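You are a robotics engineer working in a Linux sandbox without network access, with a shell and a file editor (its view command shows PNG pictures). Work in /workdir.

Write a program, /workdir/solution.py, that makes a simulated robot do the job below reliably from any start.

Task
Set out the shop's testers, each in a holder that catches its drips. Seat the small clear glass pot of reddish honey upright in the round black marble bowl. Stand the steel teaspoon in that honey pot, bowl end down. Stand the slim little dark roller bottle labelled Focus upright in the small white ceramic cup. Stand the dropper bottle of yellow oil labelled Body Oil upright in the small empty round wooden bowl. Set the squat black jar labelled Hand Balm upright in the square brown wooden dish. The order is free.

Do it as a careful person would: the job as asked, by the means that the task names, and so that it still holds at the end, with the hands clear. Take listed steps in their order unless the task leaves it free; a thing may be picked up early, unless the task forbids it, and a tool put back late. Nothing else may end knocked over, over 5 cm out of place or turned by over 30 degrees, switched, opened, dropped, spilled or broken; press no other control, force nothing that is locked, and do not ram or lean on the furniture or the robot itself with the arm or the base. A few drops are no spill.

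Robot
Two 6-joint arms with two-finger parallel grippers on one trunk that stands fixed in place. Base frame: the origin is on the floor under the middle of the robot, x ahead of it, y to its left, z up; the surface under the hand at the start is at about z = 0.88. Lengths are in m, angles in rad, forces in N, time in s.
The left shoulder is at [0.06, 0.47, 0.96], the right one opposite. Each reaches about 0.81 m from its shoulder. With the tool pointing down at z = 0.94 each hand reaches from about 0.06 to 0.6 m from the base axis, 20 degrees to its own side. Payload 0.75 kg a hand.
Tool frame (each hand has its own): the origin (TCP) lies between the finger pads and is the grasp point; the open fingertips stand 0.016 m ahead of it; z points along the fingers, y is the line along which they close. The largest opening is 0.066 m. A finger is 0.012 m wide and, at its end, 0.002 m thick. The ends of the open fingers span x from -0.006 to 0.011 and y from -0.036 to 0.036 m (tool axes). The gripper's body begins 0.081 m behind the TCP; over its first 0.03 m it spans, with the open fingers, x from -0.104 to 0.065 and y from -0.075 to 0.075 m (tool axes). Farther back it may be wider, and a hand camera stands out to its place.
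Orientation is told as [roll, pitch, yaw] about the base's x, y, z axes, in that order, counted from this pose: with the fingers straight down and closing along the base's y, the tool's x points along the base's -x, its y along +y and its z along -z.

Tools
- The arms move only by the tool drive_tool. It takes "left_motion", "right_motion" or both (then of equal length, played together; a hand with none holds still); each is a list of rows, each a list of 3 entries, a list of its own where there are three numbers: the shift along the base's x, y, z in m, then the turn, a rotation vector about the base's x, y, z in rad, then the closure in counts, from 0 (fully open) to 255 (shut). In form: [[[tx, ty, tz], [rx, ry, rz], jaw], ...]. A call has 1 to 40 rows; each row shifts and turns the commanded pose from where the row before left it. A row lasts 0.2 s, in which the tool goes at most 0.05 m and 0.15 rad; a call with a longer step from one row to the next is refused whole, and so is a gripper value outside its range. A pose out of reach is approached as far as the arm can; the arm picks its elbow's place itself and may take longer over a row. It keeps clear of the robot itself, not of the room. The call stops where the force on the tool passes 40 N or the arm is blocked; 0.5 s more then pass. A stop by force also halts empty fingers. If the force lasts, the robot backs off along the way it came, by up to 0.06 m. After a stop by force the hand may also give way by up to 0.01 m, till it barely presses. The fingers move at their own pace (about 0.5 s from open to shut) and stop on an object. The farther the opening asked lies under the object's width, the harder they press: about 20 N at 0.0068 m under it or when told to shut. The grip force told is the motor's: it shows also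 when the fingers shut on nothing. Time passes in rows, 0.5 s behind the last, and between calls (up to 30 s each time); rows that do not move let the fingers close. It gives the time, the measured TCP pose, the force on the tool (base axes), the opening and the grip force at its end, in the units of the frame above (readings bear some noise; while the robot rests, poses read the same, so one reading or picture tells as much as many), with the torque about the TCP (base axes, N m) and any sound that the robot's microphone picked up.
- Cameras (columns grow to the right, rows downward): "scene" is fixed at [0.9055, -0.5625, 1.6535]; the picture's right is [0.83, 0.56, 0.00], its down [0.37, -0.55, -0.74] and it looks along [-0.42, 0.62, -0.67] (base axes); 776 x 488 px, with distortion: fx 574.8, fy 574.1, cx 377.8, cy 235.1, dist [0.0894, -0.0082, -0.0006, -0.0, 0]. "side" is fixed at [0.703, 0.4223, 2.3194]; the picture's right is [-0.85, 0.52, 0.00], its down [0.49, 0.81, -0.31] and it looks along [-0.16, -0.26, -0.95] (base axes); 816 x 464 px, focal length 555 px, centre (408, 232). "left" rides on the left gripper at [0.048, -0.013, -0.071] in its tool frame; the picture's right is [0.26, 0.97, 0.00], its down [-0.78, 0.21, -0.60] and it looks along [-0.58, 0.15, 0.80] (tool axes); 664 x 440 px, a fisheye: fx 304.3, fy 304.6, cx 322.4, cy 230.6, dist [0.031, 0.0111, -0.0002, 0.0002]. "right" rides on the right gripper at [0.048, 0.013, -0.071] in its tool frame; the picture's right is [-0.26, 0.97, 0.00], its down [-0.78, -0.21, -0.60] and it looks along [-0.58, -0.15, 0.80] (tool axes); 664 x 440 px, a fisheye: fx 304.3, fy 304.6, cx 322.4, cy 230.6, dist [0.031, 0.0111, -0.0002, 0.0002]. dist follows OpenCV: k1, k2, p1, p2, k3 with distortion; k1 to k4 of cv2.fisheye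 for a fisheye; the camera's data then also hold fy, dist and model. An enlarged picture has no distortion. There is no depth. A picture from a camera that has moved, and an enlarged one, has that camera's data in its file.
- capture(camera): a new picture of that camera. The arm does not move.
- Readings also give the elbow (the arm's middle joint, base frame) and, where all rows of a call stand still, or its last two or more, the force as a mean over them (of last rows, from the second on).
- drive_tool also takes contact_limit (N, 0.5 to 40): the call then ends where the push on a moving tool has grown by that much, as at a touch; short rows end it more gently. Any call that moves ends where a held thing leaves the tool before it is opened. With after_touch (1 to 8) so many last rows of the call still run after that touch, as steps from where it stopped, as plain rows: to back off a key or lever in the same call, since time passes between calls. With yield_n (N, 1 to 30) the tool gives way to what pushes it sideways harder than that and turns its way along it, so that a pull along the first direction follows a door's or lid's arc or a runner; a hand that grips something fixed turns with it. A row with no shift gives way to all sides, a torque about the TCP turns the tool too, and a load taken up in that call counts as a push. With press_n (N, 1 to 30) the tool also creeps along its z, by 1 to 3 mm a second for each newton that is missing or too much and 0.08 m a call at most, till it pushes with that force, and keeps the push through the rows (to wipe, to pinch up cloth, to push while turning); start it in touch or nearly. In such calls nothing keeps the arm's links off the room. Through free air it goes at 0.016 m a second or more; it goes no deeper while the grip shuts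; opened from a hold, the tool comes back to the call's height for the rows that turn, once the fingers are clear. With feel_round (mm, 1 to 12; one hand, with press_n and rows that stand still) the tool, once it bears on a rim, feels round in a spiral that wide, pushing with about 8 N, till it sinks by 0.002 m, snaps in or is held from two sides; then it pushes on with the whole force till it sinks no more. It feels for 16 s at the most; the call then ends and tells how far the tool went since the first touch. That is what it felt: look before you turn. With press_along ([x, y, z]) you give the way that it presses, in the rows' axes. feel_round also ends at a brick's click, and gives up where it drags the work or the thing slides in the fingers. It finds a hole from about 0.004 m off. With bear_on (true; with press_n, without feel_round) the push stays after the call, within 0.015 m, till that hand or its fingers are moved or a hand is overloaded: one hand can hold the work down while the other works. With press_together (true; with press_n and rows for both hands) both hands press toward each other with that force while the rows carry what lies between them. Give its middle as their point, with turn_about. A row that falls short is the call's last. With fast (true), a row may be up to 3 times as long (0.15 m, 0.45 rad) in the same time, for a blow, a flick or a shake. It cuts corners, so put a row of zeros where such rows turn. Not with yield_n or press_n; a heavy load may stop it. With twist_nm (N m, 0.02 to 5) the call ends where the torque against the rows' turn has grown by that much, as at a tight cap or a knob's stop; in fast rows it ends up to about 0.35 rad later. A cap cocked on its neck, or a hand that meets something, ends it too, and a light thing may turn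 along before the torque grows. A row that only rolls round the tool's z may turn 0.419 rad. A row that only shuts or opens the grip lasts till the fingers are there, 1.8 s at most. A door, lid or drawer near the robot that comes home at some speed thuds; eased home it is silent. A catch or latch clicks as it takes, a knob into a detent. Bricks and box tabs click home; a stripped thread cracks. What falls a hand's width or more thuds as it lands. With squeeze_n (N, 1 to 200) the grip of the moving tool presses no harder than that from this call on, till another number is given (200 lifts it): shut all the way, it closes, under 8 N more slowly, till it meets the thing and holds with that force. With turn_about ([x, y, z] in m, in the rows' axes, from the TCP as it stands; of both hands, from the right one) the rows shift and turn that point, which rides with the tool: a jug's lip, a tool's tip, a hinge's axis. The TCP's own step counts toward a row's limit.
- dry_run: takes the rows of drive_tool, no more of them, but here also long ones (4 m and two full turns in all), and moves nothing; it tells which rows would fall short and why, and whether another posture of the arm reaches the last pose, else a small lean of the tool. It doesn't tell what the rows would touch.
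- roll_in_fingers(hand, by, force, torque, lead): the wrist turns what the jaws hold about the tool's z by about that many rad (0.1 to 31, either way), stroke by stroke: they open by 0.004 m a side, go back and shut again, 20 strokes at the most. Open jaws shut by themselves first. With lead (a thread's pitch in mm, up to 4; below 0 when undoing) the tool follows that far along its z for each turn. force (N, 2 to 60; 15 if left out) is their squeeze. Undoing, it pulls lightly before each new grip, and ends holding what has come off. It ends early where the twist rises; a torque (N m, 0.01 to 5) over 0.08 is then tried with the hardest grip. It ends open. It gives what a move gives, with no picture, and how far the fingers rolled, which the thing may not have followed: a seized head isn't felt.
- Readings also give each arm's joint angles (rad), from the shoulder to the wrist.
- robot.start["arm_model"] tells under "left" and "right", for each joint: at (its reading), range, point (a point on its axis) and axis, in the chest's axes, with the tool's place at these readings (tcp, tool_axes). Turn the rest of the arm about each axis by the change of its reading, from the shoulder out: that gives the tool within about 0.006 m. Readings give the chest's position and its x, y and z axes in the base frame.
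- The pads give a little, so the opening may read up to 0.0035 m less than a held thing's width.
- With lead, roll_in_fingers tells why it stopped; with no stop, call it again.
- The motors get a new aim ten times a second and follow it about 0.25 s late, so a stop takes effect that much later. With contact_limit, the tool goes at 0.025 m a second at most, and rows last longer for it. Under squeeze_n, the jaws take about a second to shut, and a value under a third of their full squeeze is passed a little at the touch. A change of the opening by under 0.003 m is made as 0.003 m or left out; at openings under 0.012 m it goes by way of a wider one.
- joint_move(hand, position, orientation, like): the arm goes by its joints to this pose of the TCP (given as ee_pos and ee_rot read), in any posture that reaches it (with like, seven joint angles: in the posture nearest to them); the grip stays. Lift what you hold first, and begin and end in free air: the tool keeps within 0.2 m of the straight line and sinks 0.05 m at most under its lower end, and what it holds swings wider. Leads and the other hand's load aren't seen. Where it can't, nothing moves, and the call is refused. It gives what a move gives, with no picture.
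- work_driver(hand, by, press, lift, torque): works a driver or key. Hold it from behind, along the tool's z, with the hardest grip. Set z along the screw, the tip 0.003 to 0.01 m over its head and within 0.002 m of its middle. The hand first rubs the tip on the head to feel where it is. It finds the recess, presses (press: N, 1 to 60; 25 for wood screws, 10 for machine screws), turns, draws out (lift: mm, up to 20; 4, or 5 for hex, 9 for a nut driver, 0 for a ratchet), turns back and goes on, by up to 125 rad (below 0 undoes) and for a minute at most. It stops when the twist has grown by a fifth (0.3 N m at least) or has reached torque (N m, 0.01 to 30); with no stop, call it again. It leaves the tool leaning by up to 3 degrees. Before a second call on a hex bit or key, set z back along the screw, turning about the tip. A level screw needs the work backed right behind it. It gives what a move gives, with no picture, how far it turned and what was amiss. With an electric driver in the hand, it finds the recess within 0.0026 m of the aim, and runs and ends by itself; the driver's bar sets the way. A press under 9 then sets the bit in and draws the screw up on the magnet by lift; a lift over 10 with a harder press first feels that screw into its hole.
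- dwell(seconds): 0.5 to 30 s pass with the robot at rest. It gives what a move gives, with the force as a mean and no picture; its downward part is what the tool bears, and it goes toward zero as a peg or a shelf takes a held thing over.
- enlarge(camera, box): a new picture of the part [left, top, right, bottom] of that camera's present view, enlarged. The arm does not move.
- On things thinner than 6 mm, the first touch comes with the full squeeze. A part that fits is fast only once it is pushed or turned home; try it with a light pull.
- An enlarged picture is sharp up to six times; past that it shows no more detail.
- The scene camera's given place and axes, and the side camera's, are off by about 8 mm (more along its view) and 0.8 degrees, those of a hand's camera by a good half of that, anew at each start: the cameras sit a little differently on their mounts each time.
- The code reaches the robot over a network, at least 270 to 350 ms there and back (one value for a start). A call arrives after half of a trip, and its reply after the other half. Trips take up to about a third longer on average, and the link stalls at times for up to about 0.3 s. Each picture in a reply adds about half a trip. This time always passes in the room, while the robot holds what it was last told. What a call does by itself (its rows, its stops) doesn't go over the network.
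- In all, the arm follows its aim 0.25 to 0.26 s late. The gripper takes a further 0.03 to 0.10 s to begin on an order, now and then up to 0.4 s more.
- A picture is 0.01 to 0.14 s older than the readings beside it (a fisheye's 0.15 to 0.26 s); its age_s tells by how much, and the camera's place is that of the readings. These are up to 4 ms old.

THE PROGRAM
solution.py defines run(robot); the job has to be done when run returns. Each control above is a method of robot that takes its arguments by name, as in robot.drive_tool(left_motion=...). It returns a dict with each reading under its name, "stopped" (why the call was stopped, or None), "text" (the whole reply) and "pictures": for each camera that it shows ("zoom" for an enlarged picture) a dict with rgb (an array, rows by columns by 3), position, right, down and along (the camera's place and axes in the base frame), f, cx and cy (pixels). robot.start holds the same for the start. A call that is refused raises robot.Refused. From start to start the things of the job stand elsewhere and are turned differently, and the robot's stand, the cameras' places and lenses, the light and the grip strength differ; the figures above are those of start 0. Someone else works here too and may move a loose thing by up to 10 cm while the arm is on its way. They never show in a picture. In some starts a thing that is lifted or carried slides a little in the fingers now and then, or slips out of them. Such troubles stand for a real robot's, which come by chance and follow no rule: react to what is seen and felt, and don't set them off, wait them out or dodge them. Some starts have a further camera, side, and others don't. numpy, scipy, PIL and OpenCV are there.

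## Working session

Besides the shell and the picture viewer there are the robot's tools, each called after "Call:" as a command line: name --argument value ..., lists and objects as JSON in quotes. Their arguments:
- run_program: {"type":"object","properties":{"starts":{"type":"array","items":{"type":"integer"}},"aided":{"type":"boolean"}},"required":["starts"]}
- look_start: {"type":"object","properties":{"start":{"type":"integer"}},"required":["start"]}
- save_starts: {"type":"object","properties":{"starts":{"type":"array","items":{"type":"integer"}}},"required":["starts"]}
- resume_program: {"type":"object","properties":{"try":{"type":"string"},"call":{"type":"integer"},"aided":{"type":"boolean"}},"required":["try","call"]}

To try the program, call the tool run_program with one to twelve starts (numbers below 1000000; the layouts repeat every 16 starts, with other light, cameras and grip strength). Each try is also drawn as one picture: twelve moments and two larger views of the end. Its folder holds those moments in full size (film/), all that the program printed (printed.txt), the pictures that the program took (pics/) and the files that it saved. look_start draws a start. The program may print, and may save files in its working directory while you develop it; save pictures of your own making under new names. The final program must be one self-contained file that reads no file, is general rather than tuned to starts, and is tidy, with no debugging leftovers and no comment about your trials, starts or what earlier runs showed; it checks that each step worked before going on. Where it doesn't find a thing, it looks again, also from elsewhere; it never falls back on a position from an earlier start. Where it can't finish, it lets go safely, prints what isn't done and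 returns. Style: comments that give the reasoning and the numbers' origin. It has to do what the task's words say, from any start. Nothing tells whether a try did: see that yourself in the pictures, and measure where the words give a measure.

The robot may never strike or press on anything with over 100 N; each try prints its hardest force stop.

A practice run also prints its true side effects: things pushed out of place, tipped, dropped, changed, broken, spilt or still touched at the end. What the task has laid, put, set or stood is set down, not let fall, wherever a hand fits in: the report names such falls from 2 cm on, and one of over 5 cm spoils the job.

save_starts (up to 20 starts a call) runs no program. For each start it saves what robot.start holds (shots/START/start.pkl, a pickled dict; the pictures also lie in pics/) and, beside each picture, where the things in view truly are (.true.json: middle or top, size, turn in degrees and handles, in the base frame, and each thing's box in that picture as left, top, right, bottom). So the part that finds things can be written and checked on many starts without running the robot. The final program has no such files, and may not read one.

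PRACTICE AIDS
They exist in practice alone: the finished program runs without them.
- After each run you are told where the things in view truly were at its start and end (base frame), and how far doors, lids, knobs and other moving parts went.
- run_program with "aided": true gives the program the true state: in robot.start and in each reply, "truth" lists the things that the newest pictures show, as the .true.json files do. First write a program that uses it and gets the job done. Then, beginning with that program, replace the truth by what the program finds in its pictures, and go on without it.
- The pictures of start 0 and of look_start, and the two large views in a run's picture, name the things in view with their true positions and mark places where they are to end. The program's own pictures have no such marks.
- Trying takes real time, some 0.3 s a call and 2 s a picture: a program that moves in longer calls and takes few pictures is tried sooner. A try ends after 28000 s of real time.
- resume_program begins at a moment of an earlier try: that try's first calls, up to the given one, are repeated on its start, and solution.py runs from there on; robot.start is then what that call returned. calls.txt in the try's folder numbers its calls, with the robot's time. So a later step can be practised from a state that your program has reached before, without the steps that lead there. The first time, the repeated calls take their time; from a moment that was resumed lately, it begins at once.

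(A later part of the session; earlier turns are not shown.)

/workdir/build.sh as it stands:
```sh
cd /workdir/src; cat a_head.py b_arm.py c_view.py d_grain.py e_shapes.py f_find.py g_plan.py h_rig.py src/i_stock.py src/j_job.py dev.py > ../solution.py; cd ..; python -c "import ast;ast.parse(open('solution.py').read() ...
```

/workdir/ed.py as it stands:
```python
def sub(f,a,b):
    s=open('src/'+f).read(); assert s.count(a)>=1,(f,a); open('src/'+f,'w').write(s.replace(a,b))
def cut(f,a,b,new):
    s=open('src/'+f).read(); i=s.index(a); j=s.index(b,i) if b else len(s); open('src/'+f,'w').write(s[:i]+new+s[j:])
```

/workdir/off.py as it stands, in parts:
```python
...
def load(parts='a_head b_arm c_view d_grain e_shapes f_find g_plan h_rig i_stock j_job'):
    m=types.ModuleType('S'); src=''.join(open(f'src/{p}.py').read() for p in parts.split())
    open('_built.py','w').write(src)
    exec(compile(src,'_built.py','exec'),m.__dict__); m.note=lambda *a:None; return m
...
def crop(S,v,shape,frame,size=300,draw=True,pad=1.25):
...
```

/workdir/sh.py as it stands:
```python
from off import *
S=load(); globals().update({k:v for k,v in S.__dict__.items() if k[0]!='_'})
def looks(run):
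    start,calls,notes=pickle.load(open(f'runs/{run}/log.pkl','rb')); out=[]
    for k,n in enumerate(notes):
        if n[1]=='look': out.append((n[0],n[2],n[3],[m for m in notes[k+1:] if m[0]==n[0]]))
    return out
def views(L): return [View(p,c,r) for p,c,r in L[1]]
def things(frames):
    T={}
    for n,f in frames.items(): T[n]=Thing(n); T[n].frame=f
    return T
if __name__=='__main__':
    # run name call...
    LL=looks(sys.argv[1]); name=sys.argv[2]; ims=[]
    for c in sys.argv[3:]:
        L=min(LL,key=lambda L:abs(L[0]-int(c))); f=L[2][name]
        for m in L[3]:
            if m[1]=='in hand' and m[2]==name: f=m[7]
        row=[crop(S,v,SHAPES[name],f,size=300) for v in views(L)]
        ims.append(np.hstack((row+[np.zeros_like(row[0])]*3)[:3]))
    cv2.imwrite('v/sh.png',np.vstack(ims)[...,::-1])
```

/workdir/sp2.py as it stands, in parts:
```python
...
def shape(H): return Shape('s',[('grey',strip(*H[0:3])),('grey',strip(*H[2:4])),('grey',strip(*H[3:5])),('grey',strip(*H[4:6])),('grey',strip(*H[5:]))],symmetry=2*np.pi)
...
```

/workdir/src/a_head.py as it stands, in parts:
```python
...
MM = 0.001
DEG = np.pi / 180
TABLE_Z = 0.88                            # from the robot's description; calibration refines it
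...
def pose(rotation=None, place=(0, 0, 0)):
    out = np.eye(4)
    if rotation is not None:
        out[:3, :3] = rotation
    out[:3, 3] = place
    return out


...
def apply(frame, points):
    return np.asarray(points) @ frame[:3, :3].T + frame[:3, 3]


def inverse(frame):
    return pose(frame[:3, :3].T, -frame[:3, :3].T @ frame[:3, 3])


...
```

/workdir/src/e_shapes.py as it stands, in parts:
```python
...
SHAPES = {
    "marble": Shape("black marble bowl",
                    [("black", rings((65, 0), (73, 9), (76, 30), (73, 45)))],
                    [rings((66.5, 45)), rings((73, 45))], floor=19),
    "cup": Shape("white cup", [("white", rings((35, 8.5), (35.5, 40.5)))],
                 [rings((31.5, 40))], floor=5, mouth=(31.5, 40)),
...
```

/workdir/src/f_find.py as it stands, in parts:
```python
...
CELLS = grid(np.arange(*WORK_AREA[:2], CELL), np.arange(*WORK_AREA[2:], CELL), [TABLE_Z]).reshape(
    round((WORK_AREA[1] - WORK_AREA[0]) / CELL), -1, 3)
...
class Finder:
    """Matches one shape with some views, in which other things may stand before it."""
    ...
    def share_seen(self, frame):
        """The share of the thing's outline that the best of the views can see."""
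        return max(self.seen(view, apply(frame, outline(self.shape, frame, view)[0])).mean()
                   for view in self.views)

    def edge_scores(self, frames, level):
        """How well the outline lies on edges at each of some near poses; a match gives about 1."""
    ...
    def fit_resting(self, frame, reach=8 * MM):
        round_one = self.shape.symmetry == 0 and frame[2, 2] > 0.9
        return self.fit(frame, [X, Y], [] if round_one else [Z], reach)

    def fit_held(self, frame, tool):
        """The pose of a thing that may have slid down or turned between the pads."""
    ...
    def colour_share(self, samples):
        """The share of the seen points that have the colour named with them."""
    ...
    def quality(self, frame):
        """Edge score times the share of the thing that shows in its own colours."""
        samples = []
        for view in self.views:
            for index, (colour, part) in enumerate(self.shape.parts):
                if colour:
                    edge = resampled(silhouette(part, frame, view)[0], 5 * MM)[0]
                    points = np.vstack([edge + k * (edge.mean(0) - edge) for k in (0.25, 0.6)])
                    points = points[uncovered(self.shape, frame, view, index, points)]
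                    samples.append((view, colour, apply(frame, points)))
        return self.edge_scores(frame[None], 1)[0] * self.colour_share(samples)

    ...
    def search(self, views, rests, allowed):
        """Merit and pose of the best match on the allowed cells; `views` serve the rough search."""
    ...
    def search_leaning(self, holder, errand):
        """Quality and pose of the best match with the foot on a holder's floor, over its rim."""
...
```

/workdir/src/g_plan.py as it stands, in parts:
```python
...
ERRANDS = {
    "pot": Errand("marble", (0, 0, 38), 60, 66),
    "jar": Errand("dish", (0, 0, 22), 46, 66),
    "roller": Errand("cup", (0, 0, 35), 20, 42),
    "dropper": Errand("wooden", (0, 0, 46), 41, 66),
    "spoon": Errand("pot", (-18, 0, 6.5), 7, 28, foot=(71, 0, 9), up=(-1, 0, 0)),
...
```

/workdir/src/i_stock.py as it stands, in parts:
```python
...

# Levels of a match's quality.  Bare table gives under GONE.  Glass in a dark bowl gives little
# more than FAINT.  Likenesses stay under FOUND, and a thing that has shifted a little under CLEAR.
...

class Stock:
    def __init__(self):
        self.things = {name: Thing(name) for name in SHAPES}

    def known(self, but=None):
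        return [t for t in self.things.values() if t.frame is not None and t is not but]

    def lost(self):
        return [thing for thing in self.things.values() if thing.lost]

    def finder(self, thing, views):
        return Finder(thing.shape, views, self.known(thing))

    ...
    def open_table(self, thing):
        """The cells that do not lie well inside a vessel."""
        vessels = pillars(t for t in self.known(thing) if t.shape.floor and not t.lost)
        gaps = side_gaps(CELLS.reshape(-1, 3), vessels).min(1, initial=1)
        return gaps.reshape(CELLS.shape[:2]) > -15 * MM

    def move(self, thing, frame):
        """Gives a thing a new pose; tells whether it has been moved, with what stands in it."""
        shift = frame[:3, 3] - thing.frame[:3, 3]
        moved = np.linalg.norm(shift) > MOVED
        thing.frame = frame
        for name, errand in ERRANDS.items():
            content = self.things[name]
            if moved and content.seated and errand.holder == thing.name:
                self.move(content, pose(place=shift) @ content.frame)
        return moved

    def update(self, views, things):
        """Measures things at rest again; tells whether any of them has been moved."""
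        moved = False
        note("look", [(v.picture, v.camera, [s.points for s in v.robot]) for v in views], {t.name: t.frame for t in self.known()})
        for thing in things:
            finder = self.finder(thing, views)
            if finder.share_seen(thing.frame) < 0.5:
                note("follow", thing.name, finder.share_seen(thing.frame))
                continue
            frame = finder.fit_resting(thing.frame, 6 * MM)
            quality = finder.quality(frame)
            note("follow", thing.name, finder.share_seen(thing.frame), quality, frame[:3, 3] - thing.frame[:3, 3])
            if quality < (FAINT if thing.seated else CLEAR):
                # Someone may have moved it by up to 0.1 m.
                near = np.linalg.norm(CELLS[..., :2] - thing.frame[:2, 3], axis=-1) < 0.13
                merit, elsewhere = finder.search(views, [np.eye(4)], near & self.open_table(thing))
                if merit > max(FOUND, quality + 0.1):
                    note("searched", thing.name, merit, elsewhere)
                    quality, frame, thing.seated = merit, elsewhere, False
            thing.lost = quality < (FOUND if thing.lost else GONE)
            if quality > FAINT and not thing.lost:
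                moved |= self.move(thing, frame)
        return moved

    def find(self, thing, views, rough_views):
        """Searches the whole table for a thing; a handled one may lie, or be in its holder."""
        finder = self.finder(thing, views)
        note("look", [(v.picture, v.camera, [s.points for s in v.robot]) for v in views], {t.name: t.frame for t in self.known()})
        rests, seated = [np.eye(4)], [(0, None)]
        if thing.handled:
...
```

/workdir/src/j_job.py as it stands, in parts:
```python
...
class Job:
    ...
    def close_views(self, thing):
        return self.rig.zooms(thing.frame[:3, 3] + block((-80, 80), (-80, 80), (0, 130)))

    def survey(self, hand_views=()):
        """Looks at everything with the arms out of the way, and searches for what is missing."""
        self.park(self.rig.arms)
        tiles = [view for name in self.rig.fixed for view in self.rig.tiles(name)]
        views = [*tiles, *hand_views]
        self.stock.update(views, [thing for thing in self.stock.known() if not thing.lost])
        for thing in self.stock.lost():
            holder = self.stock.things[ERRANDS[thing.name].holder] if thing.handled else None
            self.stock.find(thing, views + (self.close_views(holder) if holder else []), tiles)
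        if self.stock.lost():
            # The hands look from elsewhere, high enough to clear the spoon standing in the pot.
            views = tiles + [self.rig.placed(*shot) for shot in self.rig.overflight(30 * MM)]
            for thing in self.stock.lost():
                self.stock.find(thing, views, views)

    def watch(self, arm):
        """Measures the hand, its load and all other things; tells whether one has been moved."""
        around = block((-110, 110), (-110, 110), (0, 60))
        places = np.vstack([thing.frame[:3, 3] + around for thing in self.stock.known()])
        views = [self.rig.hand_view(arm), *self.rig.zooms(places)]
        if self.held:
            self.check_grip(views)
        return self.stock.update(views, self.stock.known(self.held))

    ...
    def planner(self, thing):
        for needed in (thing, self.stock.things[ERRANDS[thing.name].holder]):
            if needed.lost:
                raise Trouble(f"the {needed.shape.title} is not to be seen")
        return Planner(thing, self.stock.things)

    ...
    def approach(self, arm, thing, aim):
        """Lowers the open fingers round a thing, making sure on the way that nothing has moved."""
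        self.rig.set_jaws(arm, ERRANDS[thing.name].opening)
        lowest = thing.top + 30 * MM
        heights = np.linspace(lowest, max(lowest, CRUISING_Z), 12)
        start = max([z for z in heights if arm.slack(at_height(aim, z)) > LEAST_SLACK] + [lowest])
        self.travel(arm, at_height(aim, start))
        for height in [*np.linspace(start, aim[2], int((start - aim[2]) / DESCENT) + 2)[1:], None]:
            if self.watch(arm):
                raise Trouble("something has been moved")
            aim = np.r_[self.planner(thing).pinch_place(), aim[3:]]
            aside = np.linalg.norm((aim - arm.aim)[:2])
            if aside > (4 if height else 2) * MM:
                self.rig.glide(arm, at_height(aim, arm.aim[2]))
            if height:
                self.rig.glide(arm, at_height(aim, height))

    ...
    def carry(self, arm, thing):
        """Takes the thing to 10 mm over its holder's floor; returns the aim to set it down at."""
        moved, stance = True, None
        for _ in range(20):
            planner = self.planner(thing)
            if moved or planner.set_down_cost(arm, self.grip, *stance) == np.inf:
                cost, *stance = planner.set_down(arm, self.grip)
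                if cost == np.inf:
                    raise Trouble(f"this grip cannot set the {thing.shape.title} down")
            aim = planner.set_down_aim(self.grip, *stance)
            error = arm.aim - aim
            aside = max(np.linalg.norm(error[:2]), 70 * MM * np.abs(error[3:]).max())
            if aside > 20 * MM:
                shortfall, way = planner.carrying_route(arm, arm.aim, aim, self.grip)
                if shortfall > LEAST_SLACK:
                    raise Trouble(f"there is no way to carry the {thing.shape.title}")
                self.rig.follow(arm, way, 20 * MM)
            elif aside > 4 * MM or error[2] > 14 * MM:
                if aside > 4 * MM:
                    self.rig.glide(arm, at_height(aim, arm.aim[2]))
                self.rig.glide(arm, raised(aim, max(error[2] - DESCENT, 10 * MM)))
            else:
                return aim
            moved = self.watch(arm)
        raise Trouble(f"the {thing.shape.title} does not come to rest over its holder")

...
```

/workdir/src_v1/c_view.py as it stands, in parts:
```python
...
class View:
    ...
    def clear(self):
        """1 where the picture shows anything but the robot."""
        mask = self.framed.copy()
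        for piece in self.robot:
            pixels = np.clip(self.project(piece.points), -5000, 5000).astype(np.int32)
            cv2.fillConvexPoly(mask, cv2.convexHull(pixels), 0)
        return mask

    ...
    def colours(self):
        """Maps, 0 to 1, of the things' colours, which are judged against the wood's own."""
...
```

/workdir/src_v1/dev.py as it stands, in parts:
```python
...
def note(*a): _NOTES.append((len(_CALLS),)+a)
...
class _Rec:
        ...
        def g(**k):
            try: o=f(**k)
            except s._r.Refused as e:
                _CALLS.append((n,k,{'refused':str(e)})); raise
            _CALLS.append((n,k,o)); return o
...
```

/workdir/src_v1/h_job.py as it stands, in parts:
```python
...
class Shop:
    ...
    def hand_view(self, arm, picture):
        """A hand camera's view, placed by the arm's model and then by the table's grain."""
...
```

```bash
cd /workdir && sed -i 's/src\/i_stock.py src\/j_job.py/i_stock.py j_job.py/' build.sh && sh build.sh && python -c "import solution" && cat > t15.py <<'E'
from sh import *
np.set_printoptions(precision=1,suppress=True,linewidth=170)
N=[]; S.note=lambda *a:N.append(a)
for run in sys.argv[1:]:
    LL=looks(run); seated=set(); print(run)
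    for L in LL[1:]:
        V=views(L); st=Stock(); held=[m[2] for m in L[3] if m[1]=='in hand']
        for n,f in L[2].items():
            t=st.things[n]; t.frame=f; t.lost=False; t.seated=n in ERRANDS and f[2,3]>TABLE_Z+3*MM and n not in held
        N.clear(); t0=time.time()
        mv=st.update(V,[t for t in st.known() if t.name not in held and not (t.name=='spoon' and t.seated)])
        o=f'{L[0]} {time.time()-t0:.1f}s '+('MOVED ' if mv else '')
        for m in N:
            if m[0]=='follow' and len(m)>3 and (m[3]<.5 or np.linalg.norm(m[4])>3*MM): o+=f' {m[1][:3]} q{m[3]:.2f}'+(f' d{np.linalg.norm(m[4])/MM:.0f}' if np.linalg.norm(m[4])>3*MM else '')
            if m[0]=='searched': o+=f' [{m[1]} {m[2]:.2f}]'
        o+=f' s{sum(m[0]=="search" for m in N)}'
        if st.lost(): o+=' LOST '+str([t.name for t in st.lost()])
        print(o,end=' | ')
    print()
E
(OMP_NUM_THREADS=1 python t15.py 005_start0 006_start1 > /tmp/a1 & OMP_NUM_THREADS=1 python t15.py 006_start3 006_start7 > /tmp/a2; wait; cat /tmp/a1 /tmp/a2)
```

```text
005_start0
35 0.9s  s2 | 46 0.5s  cup q0.90 d4 s1 | 56 0.5s  cup q0.80 d5 s1 | 62 0.6s MOVED  cup q0.69 d10 s2 | 70 0.9s  s2 | 74 0.7s  s1 | 79 0.5s  dis q0.64 d6 s1 | 89 0.3s  s0 | 108 0.4s  s0 | 114 0.8s  s1 | 126 0.8s  pot q0.17 d8 s3 | 132 0.9s  mar q0.66 d4 pot q0.19 s3 | 142 0.9s  mar q0.64 d8 cup q0.61 d5 pot q0.40 s3 | 149 1.1s  pot q0.49 s2 | 153 0.8s  s1 | 161 0.6s  s1 | 170 0.3s  s0 | 189 0.3s  s0 | 194 0.9s  s2 | 205 0.4s  woo q0.35 pot q0.31 s1 | 215 3.5s MOVED  woo q0.28 d11 pot q0.29 spo q0.01 d7 [spoon 0.98] s2 | 224 3.5s MOVED  pot q0.10 spo q0.03 d4 [spoon 1.01] s2 | 231 4.1s MOVED  spo q0.04 d7 [spoon 0.97] s3 | 235 0.8s  s1 | 243 0.3s  s0 | 254 0.4s  s1 | 273 0.3s  cup q0.82 d7 rol q0.94 d8 s0 | 279 0.8s  s1 | 290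 0.5s  cup q0.78 d4 pot q0.27 s1 | 300 0.4s  cup q0.76 d6 pot q0.29 rol q1.00 d5 s1 | 309 0.4s  cup q0.57 d4 pot q0.33 rol q0.94 d5 s1 | 316 0.7s  s1 | 320 0.7s  s1 | 328 0.3s  pot q0.41 s0 | 339 0.4s  pot q0.46 s1 | 354 0.5s  pot q0.48 s1 | 359 0.8s  s1 | 371 0.5s  jar q0.59 d4 s1 | 377 0.5s  dis q0.40 d7 s1 | 387 0.3s  s0 | 395 0.7s  s1 | 400 0.5s  dis q0.56 d6 s1 | 408 0.4s  pot q0.50 s1 | 421 0.4s  pot q0.24 s1 | 439 0.5s  pot q0.19 s1 | 442 0.5s  pot q0.20 s1 | 
006_start1
35 0.8s  s2 | 41 0.4s  s1 | 47 0.5s  s2 | 53 0.6s  s1 | 57 0.4s  s0 | 61 0.2s  s0 | 66 0.2s  s0 | 78 0.3s  pot q0.47 d3 s0 | 84 0.5s  pot q0.47 s0 | 91 0.4s  woo q0.62 d7 s1 | 97 3.6s  woo q0.30 d5 dro q0.79 d5 s4 | 103 0.5s  pot q0.47 s1 | 107 0.7s  pot q0.48 s1 | 112 3.2s  s3 | 118 3.2s  s3 | 132 3.4s  s2 | 137 0.9s  pot q0.42 s1 | 143 0.4s  pot q0.16 d6 s0 | 151 0.7s  pot q0.08 s2 | 157 0.8s  pot q0.46 s1 | 161 0.8s  pot q0.48 s1 | 168 0.3s  woo q1.00 d4 s0 | 175 0.3s  woo q0.72 d5 s1 | 189 0.3s  woo q1.02 d3 s0 | 195 0.8s  pot q0.43 s1 | 200 0.3s  pot q0.29 s0 | 208 0.7s  pot q0.46 s1 | 214 0.7s  pot q0.46 s1 | 218 0.6s  pot q0.42 s1 | 222 0.3s  pot q0.41 s0 | 228 0.4s  s1 | 243 0.3s  pot q0.39 s0 | 248 0.7s  pot q0.47 d5 s1 | 259 0.2s  s0 | 264 0.2s  s0 | 270 0.6s  pot q0.45 s1 | 275 0.6s  pot q0.46 d5 s1 | 280 0.2s  pot q0.38 s0 | 291 0.3s  s0 | 309 0.3s  pot q0.21 s0 | 312 0.6s  pot q0.10 s2 | 
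006_start3
35 0.8s  s2 | 41 0.5s  s2 | 47 0.5s  s1 | 54 0.6s  s1 | 58 0.4s  s0 | 62 0.4s  s1 | 67 0.3s  s1 | 78 0.4s  pot q0.34 s1 | 83 0.8s  pot q0.45 s1 | 91 0.7s  mar q0.80 d3 pot q0.13 d4 s3 | 97 0.6s  mar q0.63 d4 pot q0.47 s2 | 103 0.7s  pot q0.46 s1 | 107 0.7s  s1 | 111 0.3s  s0 | 116 0.3s  s0 | 130 0.6s  s1 | 135 0.8s  pot q0.47 s1 | 144 0.4s  woo q0.56 d4 pot q0.30 d6 s1 | 152 0.4s MOVED  woo q0.32 d4 pot q0.21 d10 s1 | 158 0.8s  s1 | 162 0.8s  s1 | 166 0.4s  s1 | 172 0.5s  s1 | 187 0.4s  s0 | 193 0.8s  s1 | 199 0.3s  pot q0.33 s0 | 207 0.7s  cup q0.97 d4 pot q0.22 d9 jar q0.80 d3 rol q0.88 d5 s1 | 213 0.7s  pot q0.45 s1 | 217 0.7s  pot q0.47 s1 | 221 0.2s  s0 | 227 0.4s  s1 | 244 0.4s  pot q0.47 s1 | 250 0.8s  pot q0.48 s1 | 258 0.3s  s0 | 263 0.2s  s0 | 269 0.6s  pot q0.49 s1 | 274 0.8s  pot q0.34 s2 | 281 0.4s  pot q0.28 s1 | 289 0.4s  pot q0.18 s1 | 307 0.5s  pot q0.09 s2 | 310 0.6s  pot q0.07 d5 s2 | 
006_start7
35 0.9s  s2 | 42 0.5s  s1 | 50 0.5s  s1 | 57 0.6s  s1 | 61 0.6s  s1 | 66 0.3s  s0 | 71 0.3s  s0 | 86 0.4s  pot q0.44 s0 | 92 0.8s  pot q0.44 s1 | 100 0.7s  mar q0.72 d4 pot q0.08 d5 s3 | 107 0.8s  pot q0.38 s3 | 113 0.8s  pot q0.47 s1 | 117 0.7s  s1 | 121 0.6s  s1 | 126 0.6s  s1 | 139 0.6s  s1 | 144 0.8s  pot q0.46 s1 | 151 0.4s  pot q0.28 s0 | 159 0.5s  mar q0.59 d4 pot q0.20 s1 | 165 0.7s  pot q0.44 s1 | 169 0.8s  s1 | 175 0.6s  s1 | 181 0.6s  s1 | 196 0.6s  s1 | 202 0.7s  s1 | 207 0.3s  pot q0.41 jar q0.44 s0 | 215 0.7s  pot q0.39 jar q0.54 d8 rol q0.68 d3 s1 | 221 0.7s  s1 | 225 0.6s  s1 | 229 0.2s  s0 | 235 0.2s  s0 | 250 0.3s  s0 | 257 0.7s  s1 | 265 0.3s  s0 | 270 0.3s  s0 | 276 0.6s  s1 | 281 0.5s  pot q0.32 s1 | 286 0.3s  pot q0.31 s0 | 293 0.3s  pot q0.18 s0 | 308 0.3s  pot q0.17 s0 | 311 0.5s  pot q0.20 s1 | 
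```

```bash
cd /workdir && cat > sh2.py <<'E'
from sh import *
# run name:call ...  (draws the refit pose)
LL=looks(sys.argv[1]); ims=[]
for a in sys.argv[2:]:
    name,c=a.split(':'); L=min(LL,key=lambda L:abs(L[0]-int(c))); V=views(L); T=things(L[2])
    F=Finder(SHAPES[name],V,[t for k,t in T.items() if k!=name]); g=F.fit_resting(T[name].frame,6*MM)
    print(a,F.quality(T[name].frame).round(2),F.quality(g).round(2),[ (round(float(Finder(SHAPES[name],[v],F.others).share_seen(g)),2),round(float(Finder(SHAPES[name],[v],F.others).quality(T[name].frame)),2),round(float(Finder(SHAPES[name],[v],F.others).quality(g)),2)) for v in V])
    row=[crop(S,v,SHAPES[name],T[name].frame,size=260,pad=1.5) for v in V]
    ims.append(np.hstack((row+[np.zeros_like(row[0])]*3)[:3]))
cv2.imwrite('v/sh.png',np.vstack(ims)[...,::-1])
E
python sh2.py 005_start0 cup:62 dish:79 wooden:215 roller:273
```

```text
cup:62 0.44 0.69 [(0.0, 0.0, 0.0), (0.0, 0.0, 0.0), (0.91, 0.44, 0.69)]
dish:79 0.65 0.64 [(0.0, 0.0, 0.0), (0.0, 0.0, 0.0), (0.58, 0.65, 0.64)]
wooden:215 0.27 0.28 [(0.0, 0.0, 0.0), (0.0, 0.0, 0.0), (0.51, 0.27, 0.28)]
roller:273 0.01 0.94 [(0.88, -0.17, 0.85), (0.88, -0.0, 1.02), (0.89, 0.2, 0.77)]
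```

View /workdir/v/sh.png

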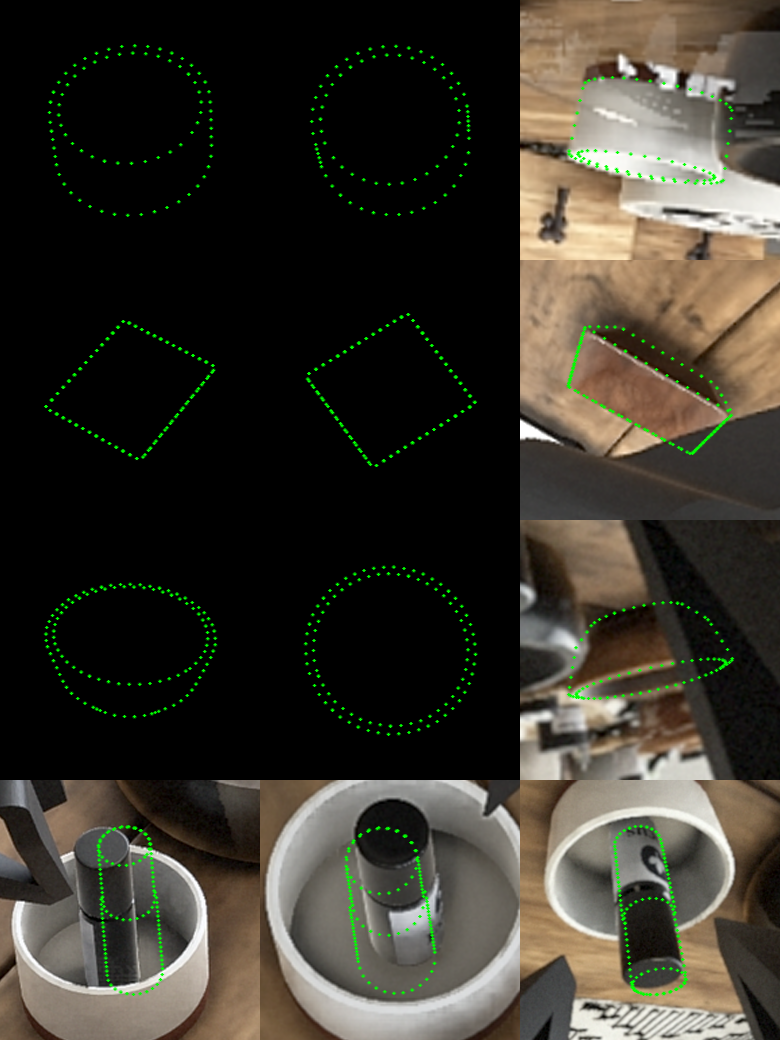

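```bash
cd /workdir && python sh2.py 006_start3 pot:310 pot:307 pot:289 pot:91; python - <<'E'
from sh import *
LL=looks('006_start3')
for c in (310,307,289,83):
    L=min(LL,key=lambda L:abs(L[0]-c)); V=views(L); T=things(L[2])
    for v in V:
        F=Finder(SHAPES['pot'],[v],[t for k,t in T.items() if k!='pot']); f=T['pot'].frame; e=F.edge_scores(f[None],1)[0]
        print(c,round(e,2),round(F.quality(f)/(e+1e-9),2),end=' | ')
    print()
E
```

```text
pot:310 0.1 0.07 [(0.91, 0.13, 0.1), (0.91, 0.01, 0.02)]
pot:307 0.09 0.09 [(0.95, 0.13, 0.13), (0.48, 0.0, 0.0), (0.02, 0.0, 0.0)]
pot:289 0.17 0.18 [(0.81, 0.21, 0.23), (0.43, 0.0, 0.0), (0.32, 0.35, 0.4)]
pot:91 0.13 0.14 [(0.0, 0.0, 0.0), (0.0, 0.0, 0.0), (0.78, 0.13, 0.14)]
310 0.54 0.25 | 310 0.7 0.02 | 
307 0.64 0.2 | 307 0.56 0.0 | 307 0.0 0.0 | 
289 0.7 0.3 | 289 0.58 0.0 | 289 0.35 1.0 | 
83 0.77 0.59 | 83 0.75 0.68 | 83 0.58 0.57 | 
```

View /workdir/v/sh.png

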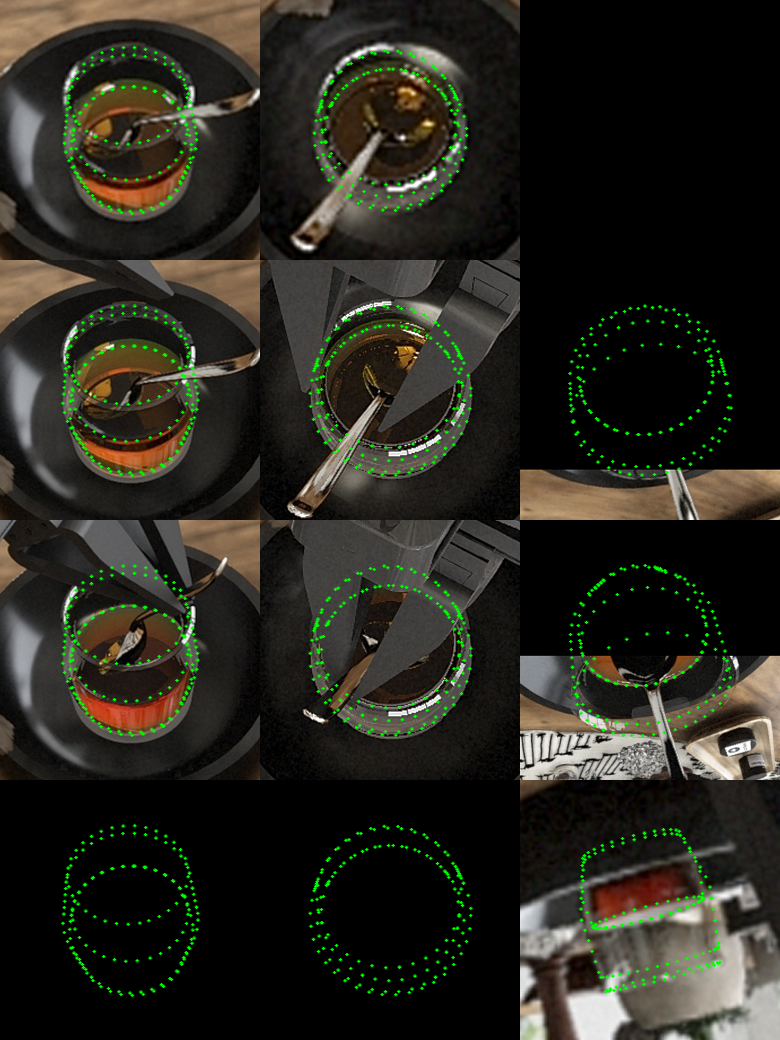

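```bash
cd /workdir && cat > t16.py <<'E'
from sh import *
R=[]
for run in sys.argv[2:]:
    LL=looks(run)
    for k,L in enumerate(LL[1:]):
        V=views(L); T=things(L[2]); held=[m[2] for m in L[3] if m[1]=='in hand']
        last=k>=len(LL)-3
        for n,e in ERRANDS.items():
            if n in held: continue
            H=T[e.holder]
            if H.name in held: continue
            present=T[n].frame[2,3]>TABLE_Z+3*MM
            for tag,VV in (('all',V),('scene',[v for v in V if v.camera[2,3]<2])):
                others=[t for kk,t in T.items() if kk!=n and not (kk=='spoon' and t.frame[2,3]>TABLE_Z+.003 and 'spoon' not in held)]
                F=Finder(SHAPES[n],VV,others); fx=Finder(SHAPES[n],[v for v in VV if v.camera[2,3]>1.5],others)
                if fx.share_seen(pose(place=H.floor_middle))<.5: continue
                if n!='spoon':
                    f=F.fit_resting(pose(place=H.floor_middle),16*MM); ed=F.edge_scores(f[None],1)[0]; R.append((run,L[0],n,tag,'up',present,ed,F.quality(f)/ed))
                if H.shape.mouth.any() and (last or k%6==0):
                    q,f=F.search_leaning(H,e); ed=F.edge_scores(f[None],1)[0]; R.append((run,L[0],n,tag,'lean',present,ed,q/ed))
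pickle.dump(R,open(sys.argv[1],'wb'))
E
time (OMP_NUM_THREADS=1 python t16.py /tmp/r1 005_start0 006_start1 006_start4 > /tmp/a1 & OMP_NUM_THREADS=1 python t16.py /tmp/r2 006_start3 006_start7 006_start5 > /tmp/a2; wait; cat /tmp/a1 /tmp/a2)
cat > t17.py <<'E'
import pickle,numpy as np
np.set_printoptions(precision=2,suppress=True)
R=pickle.load(open('/tmp/r1','rb'))+pickle.load(open('/tmp/r2','rb'))
for n in ('pot','jar','roller','dropper','spoon'):
  for h in('up','lean'):
    for tag in('all','scene'):
      o=''
      for p in (True,False):
        A=np.array([r[6:] for r in R if r[2:6]==(n,tag,h,p)])
        if len(A): o+=f" {'P' if p else 'A'} n{len(A)} e{np.percentile(A[:,0],[0,10,50,90,100])} c{np.percentile(A[:,1],[0,50,100])} q{np.percentile(A.prod(1),[0,100])}"
      if o: print(n,h,tag,o)
E
python t17.py
```

```text
pot up all  P n124 e[0.52 0.63 0.74 0.81 1.  ] c[0.09 0.61 0.82] q[0.05 0.65] A n17 e[0.06 0.1  0.15 0.22 0.28] c[0. 0. 0.] q[0. 0.]
pot up scene  P n114 e[0.5  0.59 0.75 0.8  1.  ] c[0.09 0.66 0.96] q[0.05 0.79] A n17 e[0.06 0.09 0.17 0.24 0.28] c[0. 0. 0.] q[0. 0.]
jar up all  P n91 e[0.93 1.   1.13 1.25 1.32] c[0.8  0.95 1.  ] q[0.8  1.25] A n36 e[0.11 0.13 0.2  0.26 0.3 ] c[0.   0.1  0.32] q[0.   0.09]
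jar up scene  P n80 e[0.87 0.96 1.12 1.22 1.27] c[0.71 0.93 1.  ] q[0.69 1.18] A n33 e[0.06 0.11 0.19 0.27 0.3 ] c[0.   0.05 0.32] q[0.   0.09]
roller up all  P n64 e[0.49 0.77 0.88 1.07 1.18] c[0.76 1.   1.  ] q[0.42 1.18] A n85 e[-0.01  0.05  0.12  0.38  0.57] c[0.25 0.46 0.9 ] q[-0.01  0.27]
roller up scene  P n58 e[0.49 0.73 0.86 1.01 1.08] c[0.76 1.   1.  ] q[0.42 1.08] A n81 e[-0.09 -0.02  0.09  0.3   0.57] c[0.32 0.48 0.9 ] q[-0.07  0.27]
roller lean all  P n20 e[0.35 0.38 0.5  0.75 0.86] c[0.57 0.79 1.  ] q[0.28 0.73] A n19 e[0.31 0.34 0.43 0.48 0.58] c[0.36 0.54 0.72] q[0.17 0.32]
roller lean scene  P n17 e[0.37 0.44 0.7  0.95 0.98] c[0.44 0.82 1.  ] q[0.3  0.88] A n18 e[0.39 0.42 0.53 0.67 0.71] c[0.36 0.53 0.8 ] q[0.2  0.43]
dropper up all  P n37 e[0.83 0.89 0.97 1.09 1.13] c[0.98 1.   1.  ] q[0.83 1.13] A n81 e[-0.    0.08  0.14  0.25  0.3 ] c[0.   0.48 1.  ] q[-0.    0.24]
dropper up scene  P n36 e[0.88 0.91 1.02 1.12 1.13] c[0.98 1.   1.  ] q[0.86 1.13] A n79 e[-0.01  0.06  0.12  0.24  0.3 ] c[0.   0.25 1.  ] q[-0.    0.22]
dropper lean all  P n14 e[0.23 0.26 0.43 0.53 0.56] c[0.31 0.45 1.  ] q[0.1  0.48] A n18 e[0.18 0.19 0.25 0.36 0.38] c[0.3  0.45 0.97] q[0.06 0.26]
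dropper lean scene  P n14 e[0.23 0.28 0.5  0.74 0.76] c[0.39 0.85 1.  ] q[0.1 0.7] A n18 e[0.18 0.2  0.28 0.4  0.45] c[0.32 0.6  1.  ] q[0.06 0.42]
spoon lean all  P n12 e[0.3  0.36 0.51 0.65 0.8 ] c[0.69 0.84 0.9 ] q[0.26 0.68] A n19 e[0.12 0.15 0.24 0.31 0.32] c[0.39 0.8  0.99] q[0.06 0.32]
spoon lean scene  P n11 e[0.19 0.37 0.51 0.58 0.77] c[0.55 0.87 0.99] q[0.11 0.73] A n17 e[0.12 0.13 0.26 0.37 0.69] c[0.48 0.8  0.99] q[0.06 0.68]
real	3m26.935s
user	6m35.686s
sys	0m3.641s
```

```bash
cd /workdir && python - <<'E'
import pickle,numpy as np
R=pickle.load(open('/tmp/r1','rb'))+pickle.load(open('/tmp/r2','rb'))
U={r[:4]:r[6]*r[7] for r in R if r[4]=='up'}
for n in('roller','dropper'):
    print(n,sorted(round(float(r[6]*r[7]-U[r[:4]]),2) for r in R if r[2]==n and r[4]=='lean' and r[5])[-6:])
from ed import *
cut('i_stock.py','# Levels of a match','class Stock','''# Levels of a match's quality: an empty place gives under GONE and a likeness under FOUND.  A thing
# that has shifted by part of its width may still give nearly CLEAR at its old place.
GONE, FOUND, CLEAR = 0.2, 0.4, 0.8


''')
cut('i_stock.py','    def move(self',None,'''    def move(self, thing, frame):
        """Gives a thing that has been moved its new pose; what stands in it goes along."""
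        shift = pose(place=frame[:3, 3] - thing.frame[:3, 3])
        thing.frame = frame
        for name, errand in ERRANDS.items():
            if errand.holder == thing.name and self.things[name].seated:
                self.move(self.things[name], shift @ self.things[name].frame)

    def update(self, views, wanted, held=None):
        """Measures the wanted things again; tells whether any thing at rest has been moved."""
        moved = False
        note("look", [(v.picture, v.camera, [s.points for s in v.robot]) for v in views], {t.name: t.frame for t in self.known()})
        for thing in self.known(held):
            finder = self.finder(thing, views)
            if thing.lost or finder.share_seen(thing.frame) < 0.5:
                note("follow", thing.name, finder.share_seen(thing.frame))
                continue
            frame = finder.fit_resting(thing.frame, 6 * MM)
            quality = finder.quality(frame)
            note("follow", thing.name + "*" * (thing in wanted), finder.share_seen(thing.frame), quality, frame[:3, 3] - thing.frame[:3, 3])
            if quality < (FOUND if thing.seated else CLEAR):
                # Someone may have moved it by up to 0.1 m.
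                near = np.linalg.norm(CELLS[..., :2] - thing.frame[:2, 3], axis=-1) < 0.13
                merit, elsewhere = finder.search(views, [np.eye(4)], near & self.open_table(thing))
                if merit > max(FOUND, quality + 0.1):
                    note("searched", thing.name, merit, elsewhere)
                    self.move(thing, elsewhere)
                    thing.seated, moved = False, True
                    continue
            if thing in wanted:
                thing.lost = quality < GONE
                thing.frame = frame if quality > FOUND else thing.frame
        return moved

    def find(self, thing, views, rough_views):
        """Searches for a thing on the whole table; a handled one may lie, or be in its holder."""
        finder = self.finder(thing, views)
        note("look", [(v.picture, v.camera, [s.points for s in v.robot]) for v in views], {t.name: t.frame for t in self.known()})
        holder = self.holder(thing) if thing.handled else None
        rests, found = [np.eye(4)], [(FOUND, None, False)]
        if holder and thing.name != "spoon":
            rests.append(thing.shape.lying)
            frame = finder.fit_resting(pose(place=holder.floor_middle), 16 * MM)
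            found.append((finder.quality(frame), frame, True))
        if max(found, key=first)[0] < CLEAR:
            found.append((*finder.search(rough_views, rests, self.open_table(thing)), False))
            if holder and holder.shape.mouth.any():
                # Steel behind glass shows faintly.  An upright bottle, seen from one side, is much
                # like one that leans that way.
                quality, frame = finder.search_leaning(holder, ERRANDS[thing.name])
                found.append((quality + (0.2 if thing.name == "spoon" else -0.1), frame, True))
        _, frame, seated = max(found, key=first)
        note("find", thing.name, [round(float(entry[0]), 2) for entry in found[1:]], seated, frame)
        thing.lost = frame is None
        if not thing.lost:
            thing.frame, thing.seated = frame, seated


''')
sub('i_stock.py','''    def finder(self''','''    def holder(self, thing):
        return self.things[ERRANDS[thing.name].holder]

    def finder(self''')
sub('f_find.py','''        """Edge score times the share of the thing that shows in its own colours."""
        samples = []''','''        """Edge score times the share of the thing that shows in its own colours."""
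        edges = self.edge_scores(frame[None], 1)[0]
        if self.shape is SHAPES["pot"] and frame[2, 3] > TABLE_Z + 3 * MM:
            return edges                      # over the black bowl the honey loses its colour
        samples = []''')
sub('f_find.py','return self.edge_scores(frame[None], 1)[0] * self.colour_share(samples)','return edges * self.colour_share(samples)')
sub('j_job.py','''        self.stock.update(views, [thing for thing in self.stock.known() if not thing.lost])
        for thing in self.stock.lost():
            holder = self.stock.things[ERRANDS[thing.name].holder] if thing.handled else None
            self.stock.find(thing, views + (self.close_views(holder) if holder else []), tiles)''','''        self.stock.update(views, self.stock.known())
        for thing in self.stock.lost():
            close = self.close_views(self.stock.holder(thing)) if thing.handled else []
            self.stock.find(thing, views + close, tiles)''')
sub('j_job.py','''    def watch(self, arm):
        """Measures the hand, its load and all other things; tells whether one has been moved."""''','''    def watch(self, arm, *wanted):
        """Measures the hand, its load and the wanted things; tells whether any has been moved."""''')
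sub('j_job.py','return self.stock.update(views, self.stock.known(self.held))','return self.stock.update(views, wanted, self.held)')
sub('j_job.py','self.stock.things[ERRANDS[thing.name].holder]','self.stock.holder(thing)')
sub('j_job.py','            if self.watch(arm):\n','            if self.watch(arm, thing):\n')
sub('j_job.py','moved = self.watch(arm)','moved = self.watch(arm, planner.holder)')
sub('j_job.py','''        holder = self.stock.holder(thing)
        views = [self.rig.hand_view(arm), *self.close_views(holder)]
''','''        views = [self.rig.hand_view(arm), *self.close_views(self.stock.holder(thing))]
        self.stock.update(views, [self.stock.holder(thing)])
''')
E
sh build.sh; cat > t18.py <<'E'
from sh import *
np.set_printoptions(precision=2,suppress=True,linewidth=170)
N=[]; S.note=lambda *a:N.append(a)
for run in sys.argv[1:]:
    LL=looks(run); print(run); start=pickle.load(open(f'runs/{run}/log.pkl','rb'))[0]; last=None
    for L in LL[1:]:
        m=[m for m in L[3] if m[1]=='in hand']
        if not m: continue
        n=m[0][2]; V=views(L); T=things(L[2]); pic=V[-1]
        notes=pickle.load(open(f'runs/{run}/log.pkl','rb'))[2] if last is None else notes
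        cal=[x for x in notes if x[1]=='calibration'][0][2]; side=[x for x in notes if x[1]=='drive' and x[0]<L[0]][-1][2]
        tool=pic.camera@inverse(cal[side=='right'][1]); f=T[n].frame
        if n!=last: print('\n ',n,end=''); last=n
        F=Finder(SHAPES[n],V,[t for k,t in T.items() if k!=n]); N.clear(); t0=time.time(); g=F.fit_held(f,tool)
        d=apply(inverse(tool)@g,ERRANDS[n].pinch)-apply(inverse(tool)@f,ERRANDS[n].pinch)
        print(f' | {N[0][1]}',f'd{np.linalg.norm(d)/MM:.0f} r{np.linalg.norm(Rotation.from_matrix(g[:3,:3]@f[:3,:3].T).as_rotvec())/DEG:.0f}' if g is not f else '',end='')
    print(f'{time.time()-t0:.1f}s')
E
(OMP_NUM_THREADS=1 python t18.py 006_start1 006_start4 006_start6 > /tmp/a1 & OMP_NUM_THREADS=1 python t18.py 006_start3 006_start7 006_start5 > /tmp/a2; wait; cat /tmp/a1 /tmp/a2)
```

```text
roller [-0.12, -0.07, -0.07, -0.02, 0.12, 0.12]
dropper [-0.44, -0.38, -0.38, -0.37, -0.36, -0.36]
006_start1

  pot | [0.64 0.65 0.65 0.65] d1 r0 | [0.49 0.52 0.52 0.52] d1 r2 | [0.61 0.57 0.57 0.57]  | [0.5  0.62 0.62 0.62] d2 r2
  jar | [0.85 0.91 0.9  0.91] d1 r0 | [0.76 1.11 1.12 1.11] d2 r1 | [1.  1.1 1.1 1.1] d1 r0 | [1.09 1.13 1.13 1.13] d1 r1
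  roller | [0.84 0.93 0.93 0.93] d2 r0 | [0.63 0.8  0.8  0.8 ] d2 r1 | [0.79 0.77 0.77 0.77]  | [0.76 0.73 0.72 0.73] 
  dropper | [0.41 0.85 0.9  0.85] d15 r1 | [0.38 0.66 0.66 0.66] d5 r3 | [0.81 0.79 0.79 0.79]  | [0.66 0.84 0.85 0.86] d2 r0
  spoon | [0.67 0.92 0.91 0.92] d5 r0 | [0.44 0.44 0.46 0.48] d4 r1 | [0.28 0.45 0.46 0.45] d4 r1 | [0.55 0.5  0.47 0.48] 0.3s
006_start4

  pot | [0.68 0.62 0.61 0.62]  | [0.66 0.63 0.63 0.64]  | [0.62 0.62 0.61 0.62]  | [0.61 0.67 0.67 0.67] d2 r2
  jar | [0.75 0.91 0.9  0.91] d1 r1 | [0.75 0.82 0.81 0.82] d1 r1 | [0.99 0.96 0.95 0.96]  | [0.62 0.94 0.93 0.94] d2 r0
  roller | [0.9  0.94 0.94 0.94] d1 r1 | [0.86 0.82 0.82 0.82]  | [0.63 0.88 0.88 0.87] d1 r0 | [0.63 0.78 0.79 0.79] d2 r0
  dropper | [0.74 0.81 0.81 0.81] d1 r1 | [0.9  0.88 0.88 0.88]  | [0.69 0.88 0.87 0.88] d1 r0 | [0.78 0.9  0.9  0.9 ] d1 r0
  spoon | [0.62 0.63 0.67 0.64] d1 r0 | [0.3  0.6  0.61 0.57] d3 r0 | [0.34 0.59 0.6  0.59] d2 r0 | [0.62 0.62 0.63 0.62] d1 r00.3s
006_start6

  pot | [0.72 0.68 0.66 0.68]  | [0.67 0.65 0.64 0.65]  | [0.55 0.59 0.59 0.59] d2 r1 | [0.66 0.63 0.63 0.62] 
  jar | [0.71 0.91 0.91 0.91] d2 r0 | [0.85 0.99 1.   1.  ] d1 r1 | [1.03 1.01 1.01 1.01]  | [0.94 1.01 1.01 1.01] d1 r0
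  roller | [0.84 0.85 0.84 0.84] d1 r1 | [0.8  0.76 0.74 0.76]  | [0.68 0.68 0.68 0.68]  | [0.43 0.66 0.67 0.66] d4 r2
  dropper | [0.84 0.86 0.85 0.85] d1 r1 | [0.71 0.84 0.84 0.84] d3 r1 | [0.95 1.   1.   1.  ] d1 r0 | [0.88 0.98 0.98 0.98] d2 r1
  spoon | [0.77 0.71 0.74 0.7 ]  | [0.1  0.26 0.46 0.16] d22 r7 | [0.38 0.4  0.38 0.41] d5 r5 | [0.4  0.45 0.45 0.47] d3 r10.2s
006_start3

  pot | [0.7  0.62 0.62 0.62]  | [0.66 0.68 0.68 0.68] d2 r0 | [0.65 0.62 0.63 0.62]  | [0.68 0.68 0.68 0.68] 
  jar | [0.57 0.77 0.76 0.77] d1 r1 | [0.88 0.83 0.83 0.83]  | [0.91 0.98 0.98 0.98] d1 r1 | [0.94 1.04 1.04 1.05] d1 r0
  roller | [0.76 0.79 0.79 0.79] d1 r2 | [0.67 0.81 0.81 0.81] d2 r3 | [0.69 0.64 0.64 0.64]  | [0.75 0.8  0.81 0.8 ] d1 r1
  dropper | [0.67 0.75 0.74 0.75] d2 r1 | [0.68 0.69 0.68 0.69] d1 r1 | [0.9  0.83 0.83 0.83]  | [0.99 0.95 0.95 0.95] 
  spoon | [0.92 0.87 0.86 0.87]  | [0.45 0.54 0.54 0.55] d1 r1 | [0.53 0.54 0.56 0.54] d1 r1 | [0.49 0.49 0.52 0.49] d1 r10.3s
006_start7

  pot | [0.77 0.72 0.73 0.72]  | [0.54 0.64 0.64 0.64] d3 r6 | [0.65 0.6  0.6  0.59]  | [0.62 0.63 0.62 0.63] d2 r2
  jar | [1.06 1.   1.   1.  ]  | [0.84 0.82 0.82 0.82]  | [0.87 0.97 0.97 0.97] d1 r0 | [0.94 0.99 0.99 0.99] d1 r1
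  roller | [0.82 0.84 0.82 0.84] d1 r2 | [0.6  0.63 0.63 0.64] d2 r2 | [0.9  0.84 0.84 0.84]  | [0.81 0.77 0.77 0.77] 
  dropper | [0.47 0.51 0.73 0.51] d20 r0 | [0.36 0.56 0.56 0.56] d5 r0 | [0.76 0.68 0.69 0.68]  | [0.72 0.67 0.67 0.67] 
  spoon | [0.67 0.73 0.73 0.74] d2 r0 | [0.13 0.4  0.18 0.46] d7 r9 | [0.19 0.51 0.2  0.35] d8 r6 | [0.5  0.56 0.54 0.56] d2 r20.3s
006_start5

  pot | [0.76 0.68 0.68 0.68]  | [0.65 0.61 0.62 0.61]  | [0.63 0.64 0.64 0.64] d2 r1 | [0.67 0.64 0.64 0.64] 
  jar | [0.74 0.95 0.94 0.95] d1 r1 | [0.86 0.99 0.99 0.99] d1 r0 | [0.9  0.96 0.95 0.96] d1 r0 | [0.77 0.95 0.95 0.95] d1 r1
  roller | [0.91 0.87 0.86 0.86]  | [0.68 0.75 0.75 0.75] d2 r1 | [0.81 0.81 0.81 0.81] d1 r0 | [0.72 0.8  0.8  0.8 ] d1 r0 | [0.6  0.76 0.77 0.76] d1 r1 | [0.63 0.77 0.77 0.77] d1 r0
  dropper | [0.8  0.87 0.87 0.87] d1 r1 | [0.86 0.99 0.99 0.99] d1 r0 | [0.98 0.93 0.93 0.93]  | [0.99 1.01 1.01 1.01] d1 r0
  spoon | [0.93 0.84 0.85 0.84]  | [0.5  0.65 0.57 0.66] d3 r0 | [0.37 0.6  0.57 0.58] d2 r1 | [0.47 0.58 0.57 0.58] d2 r10.3s
```

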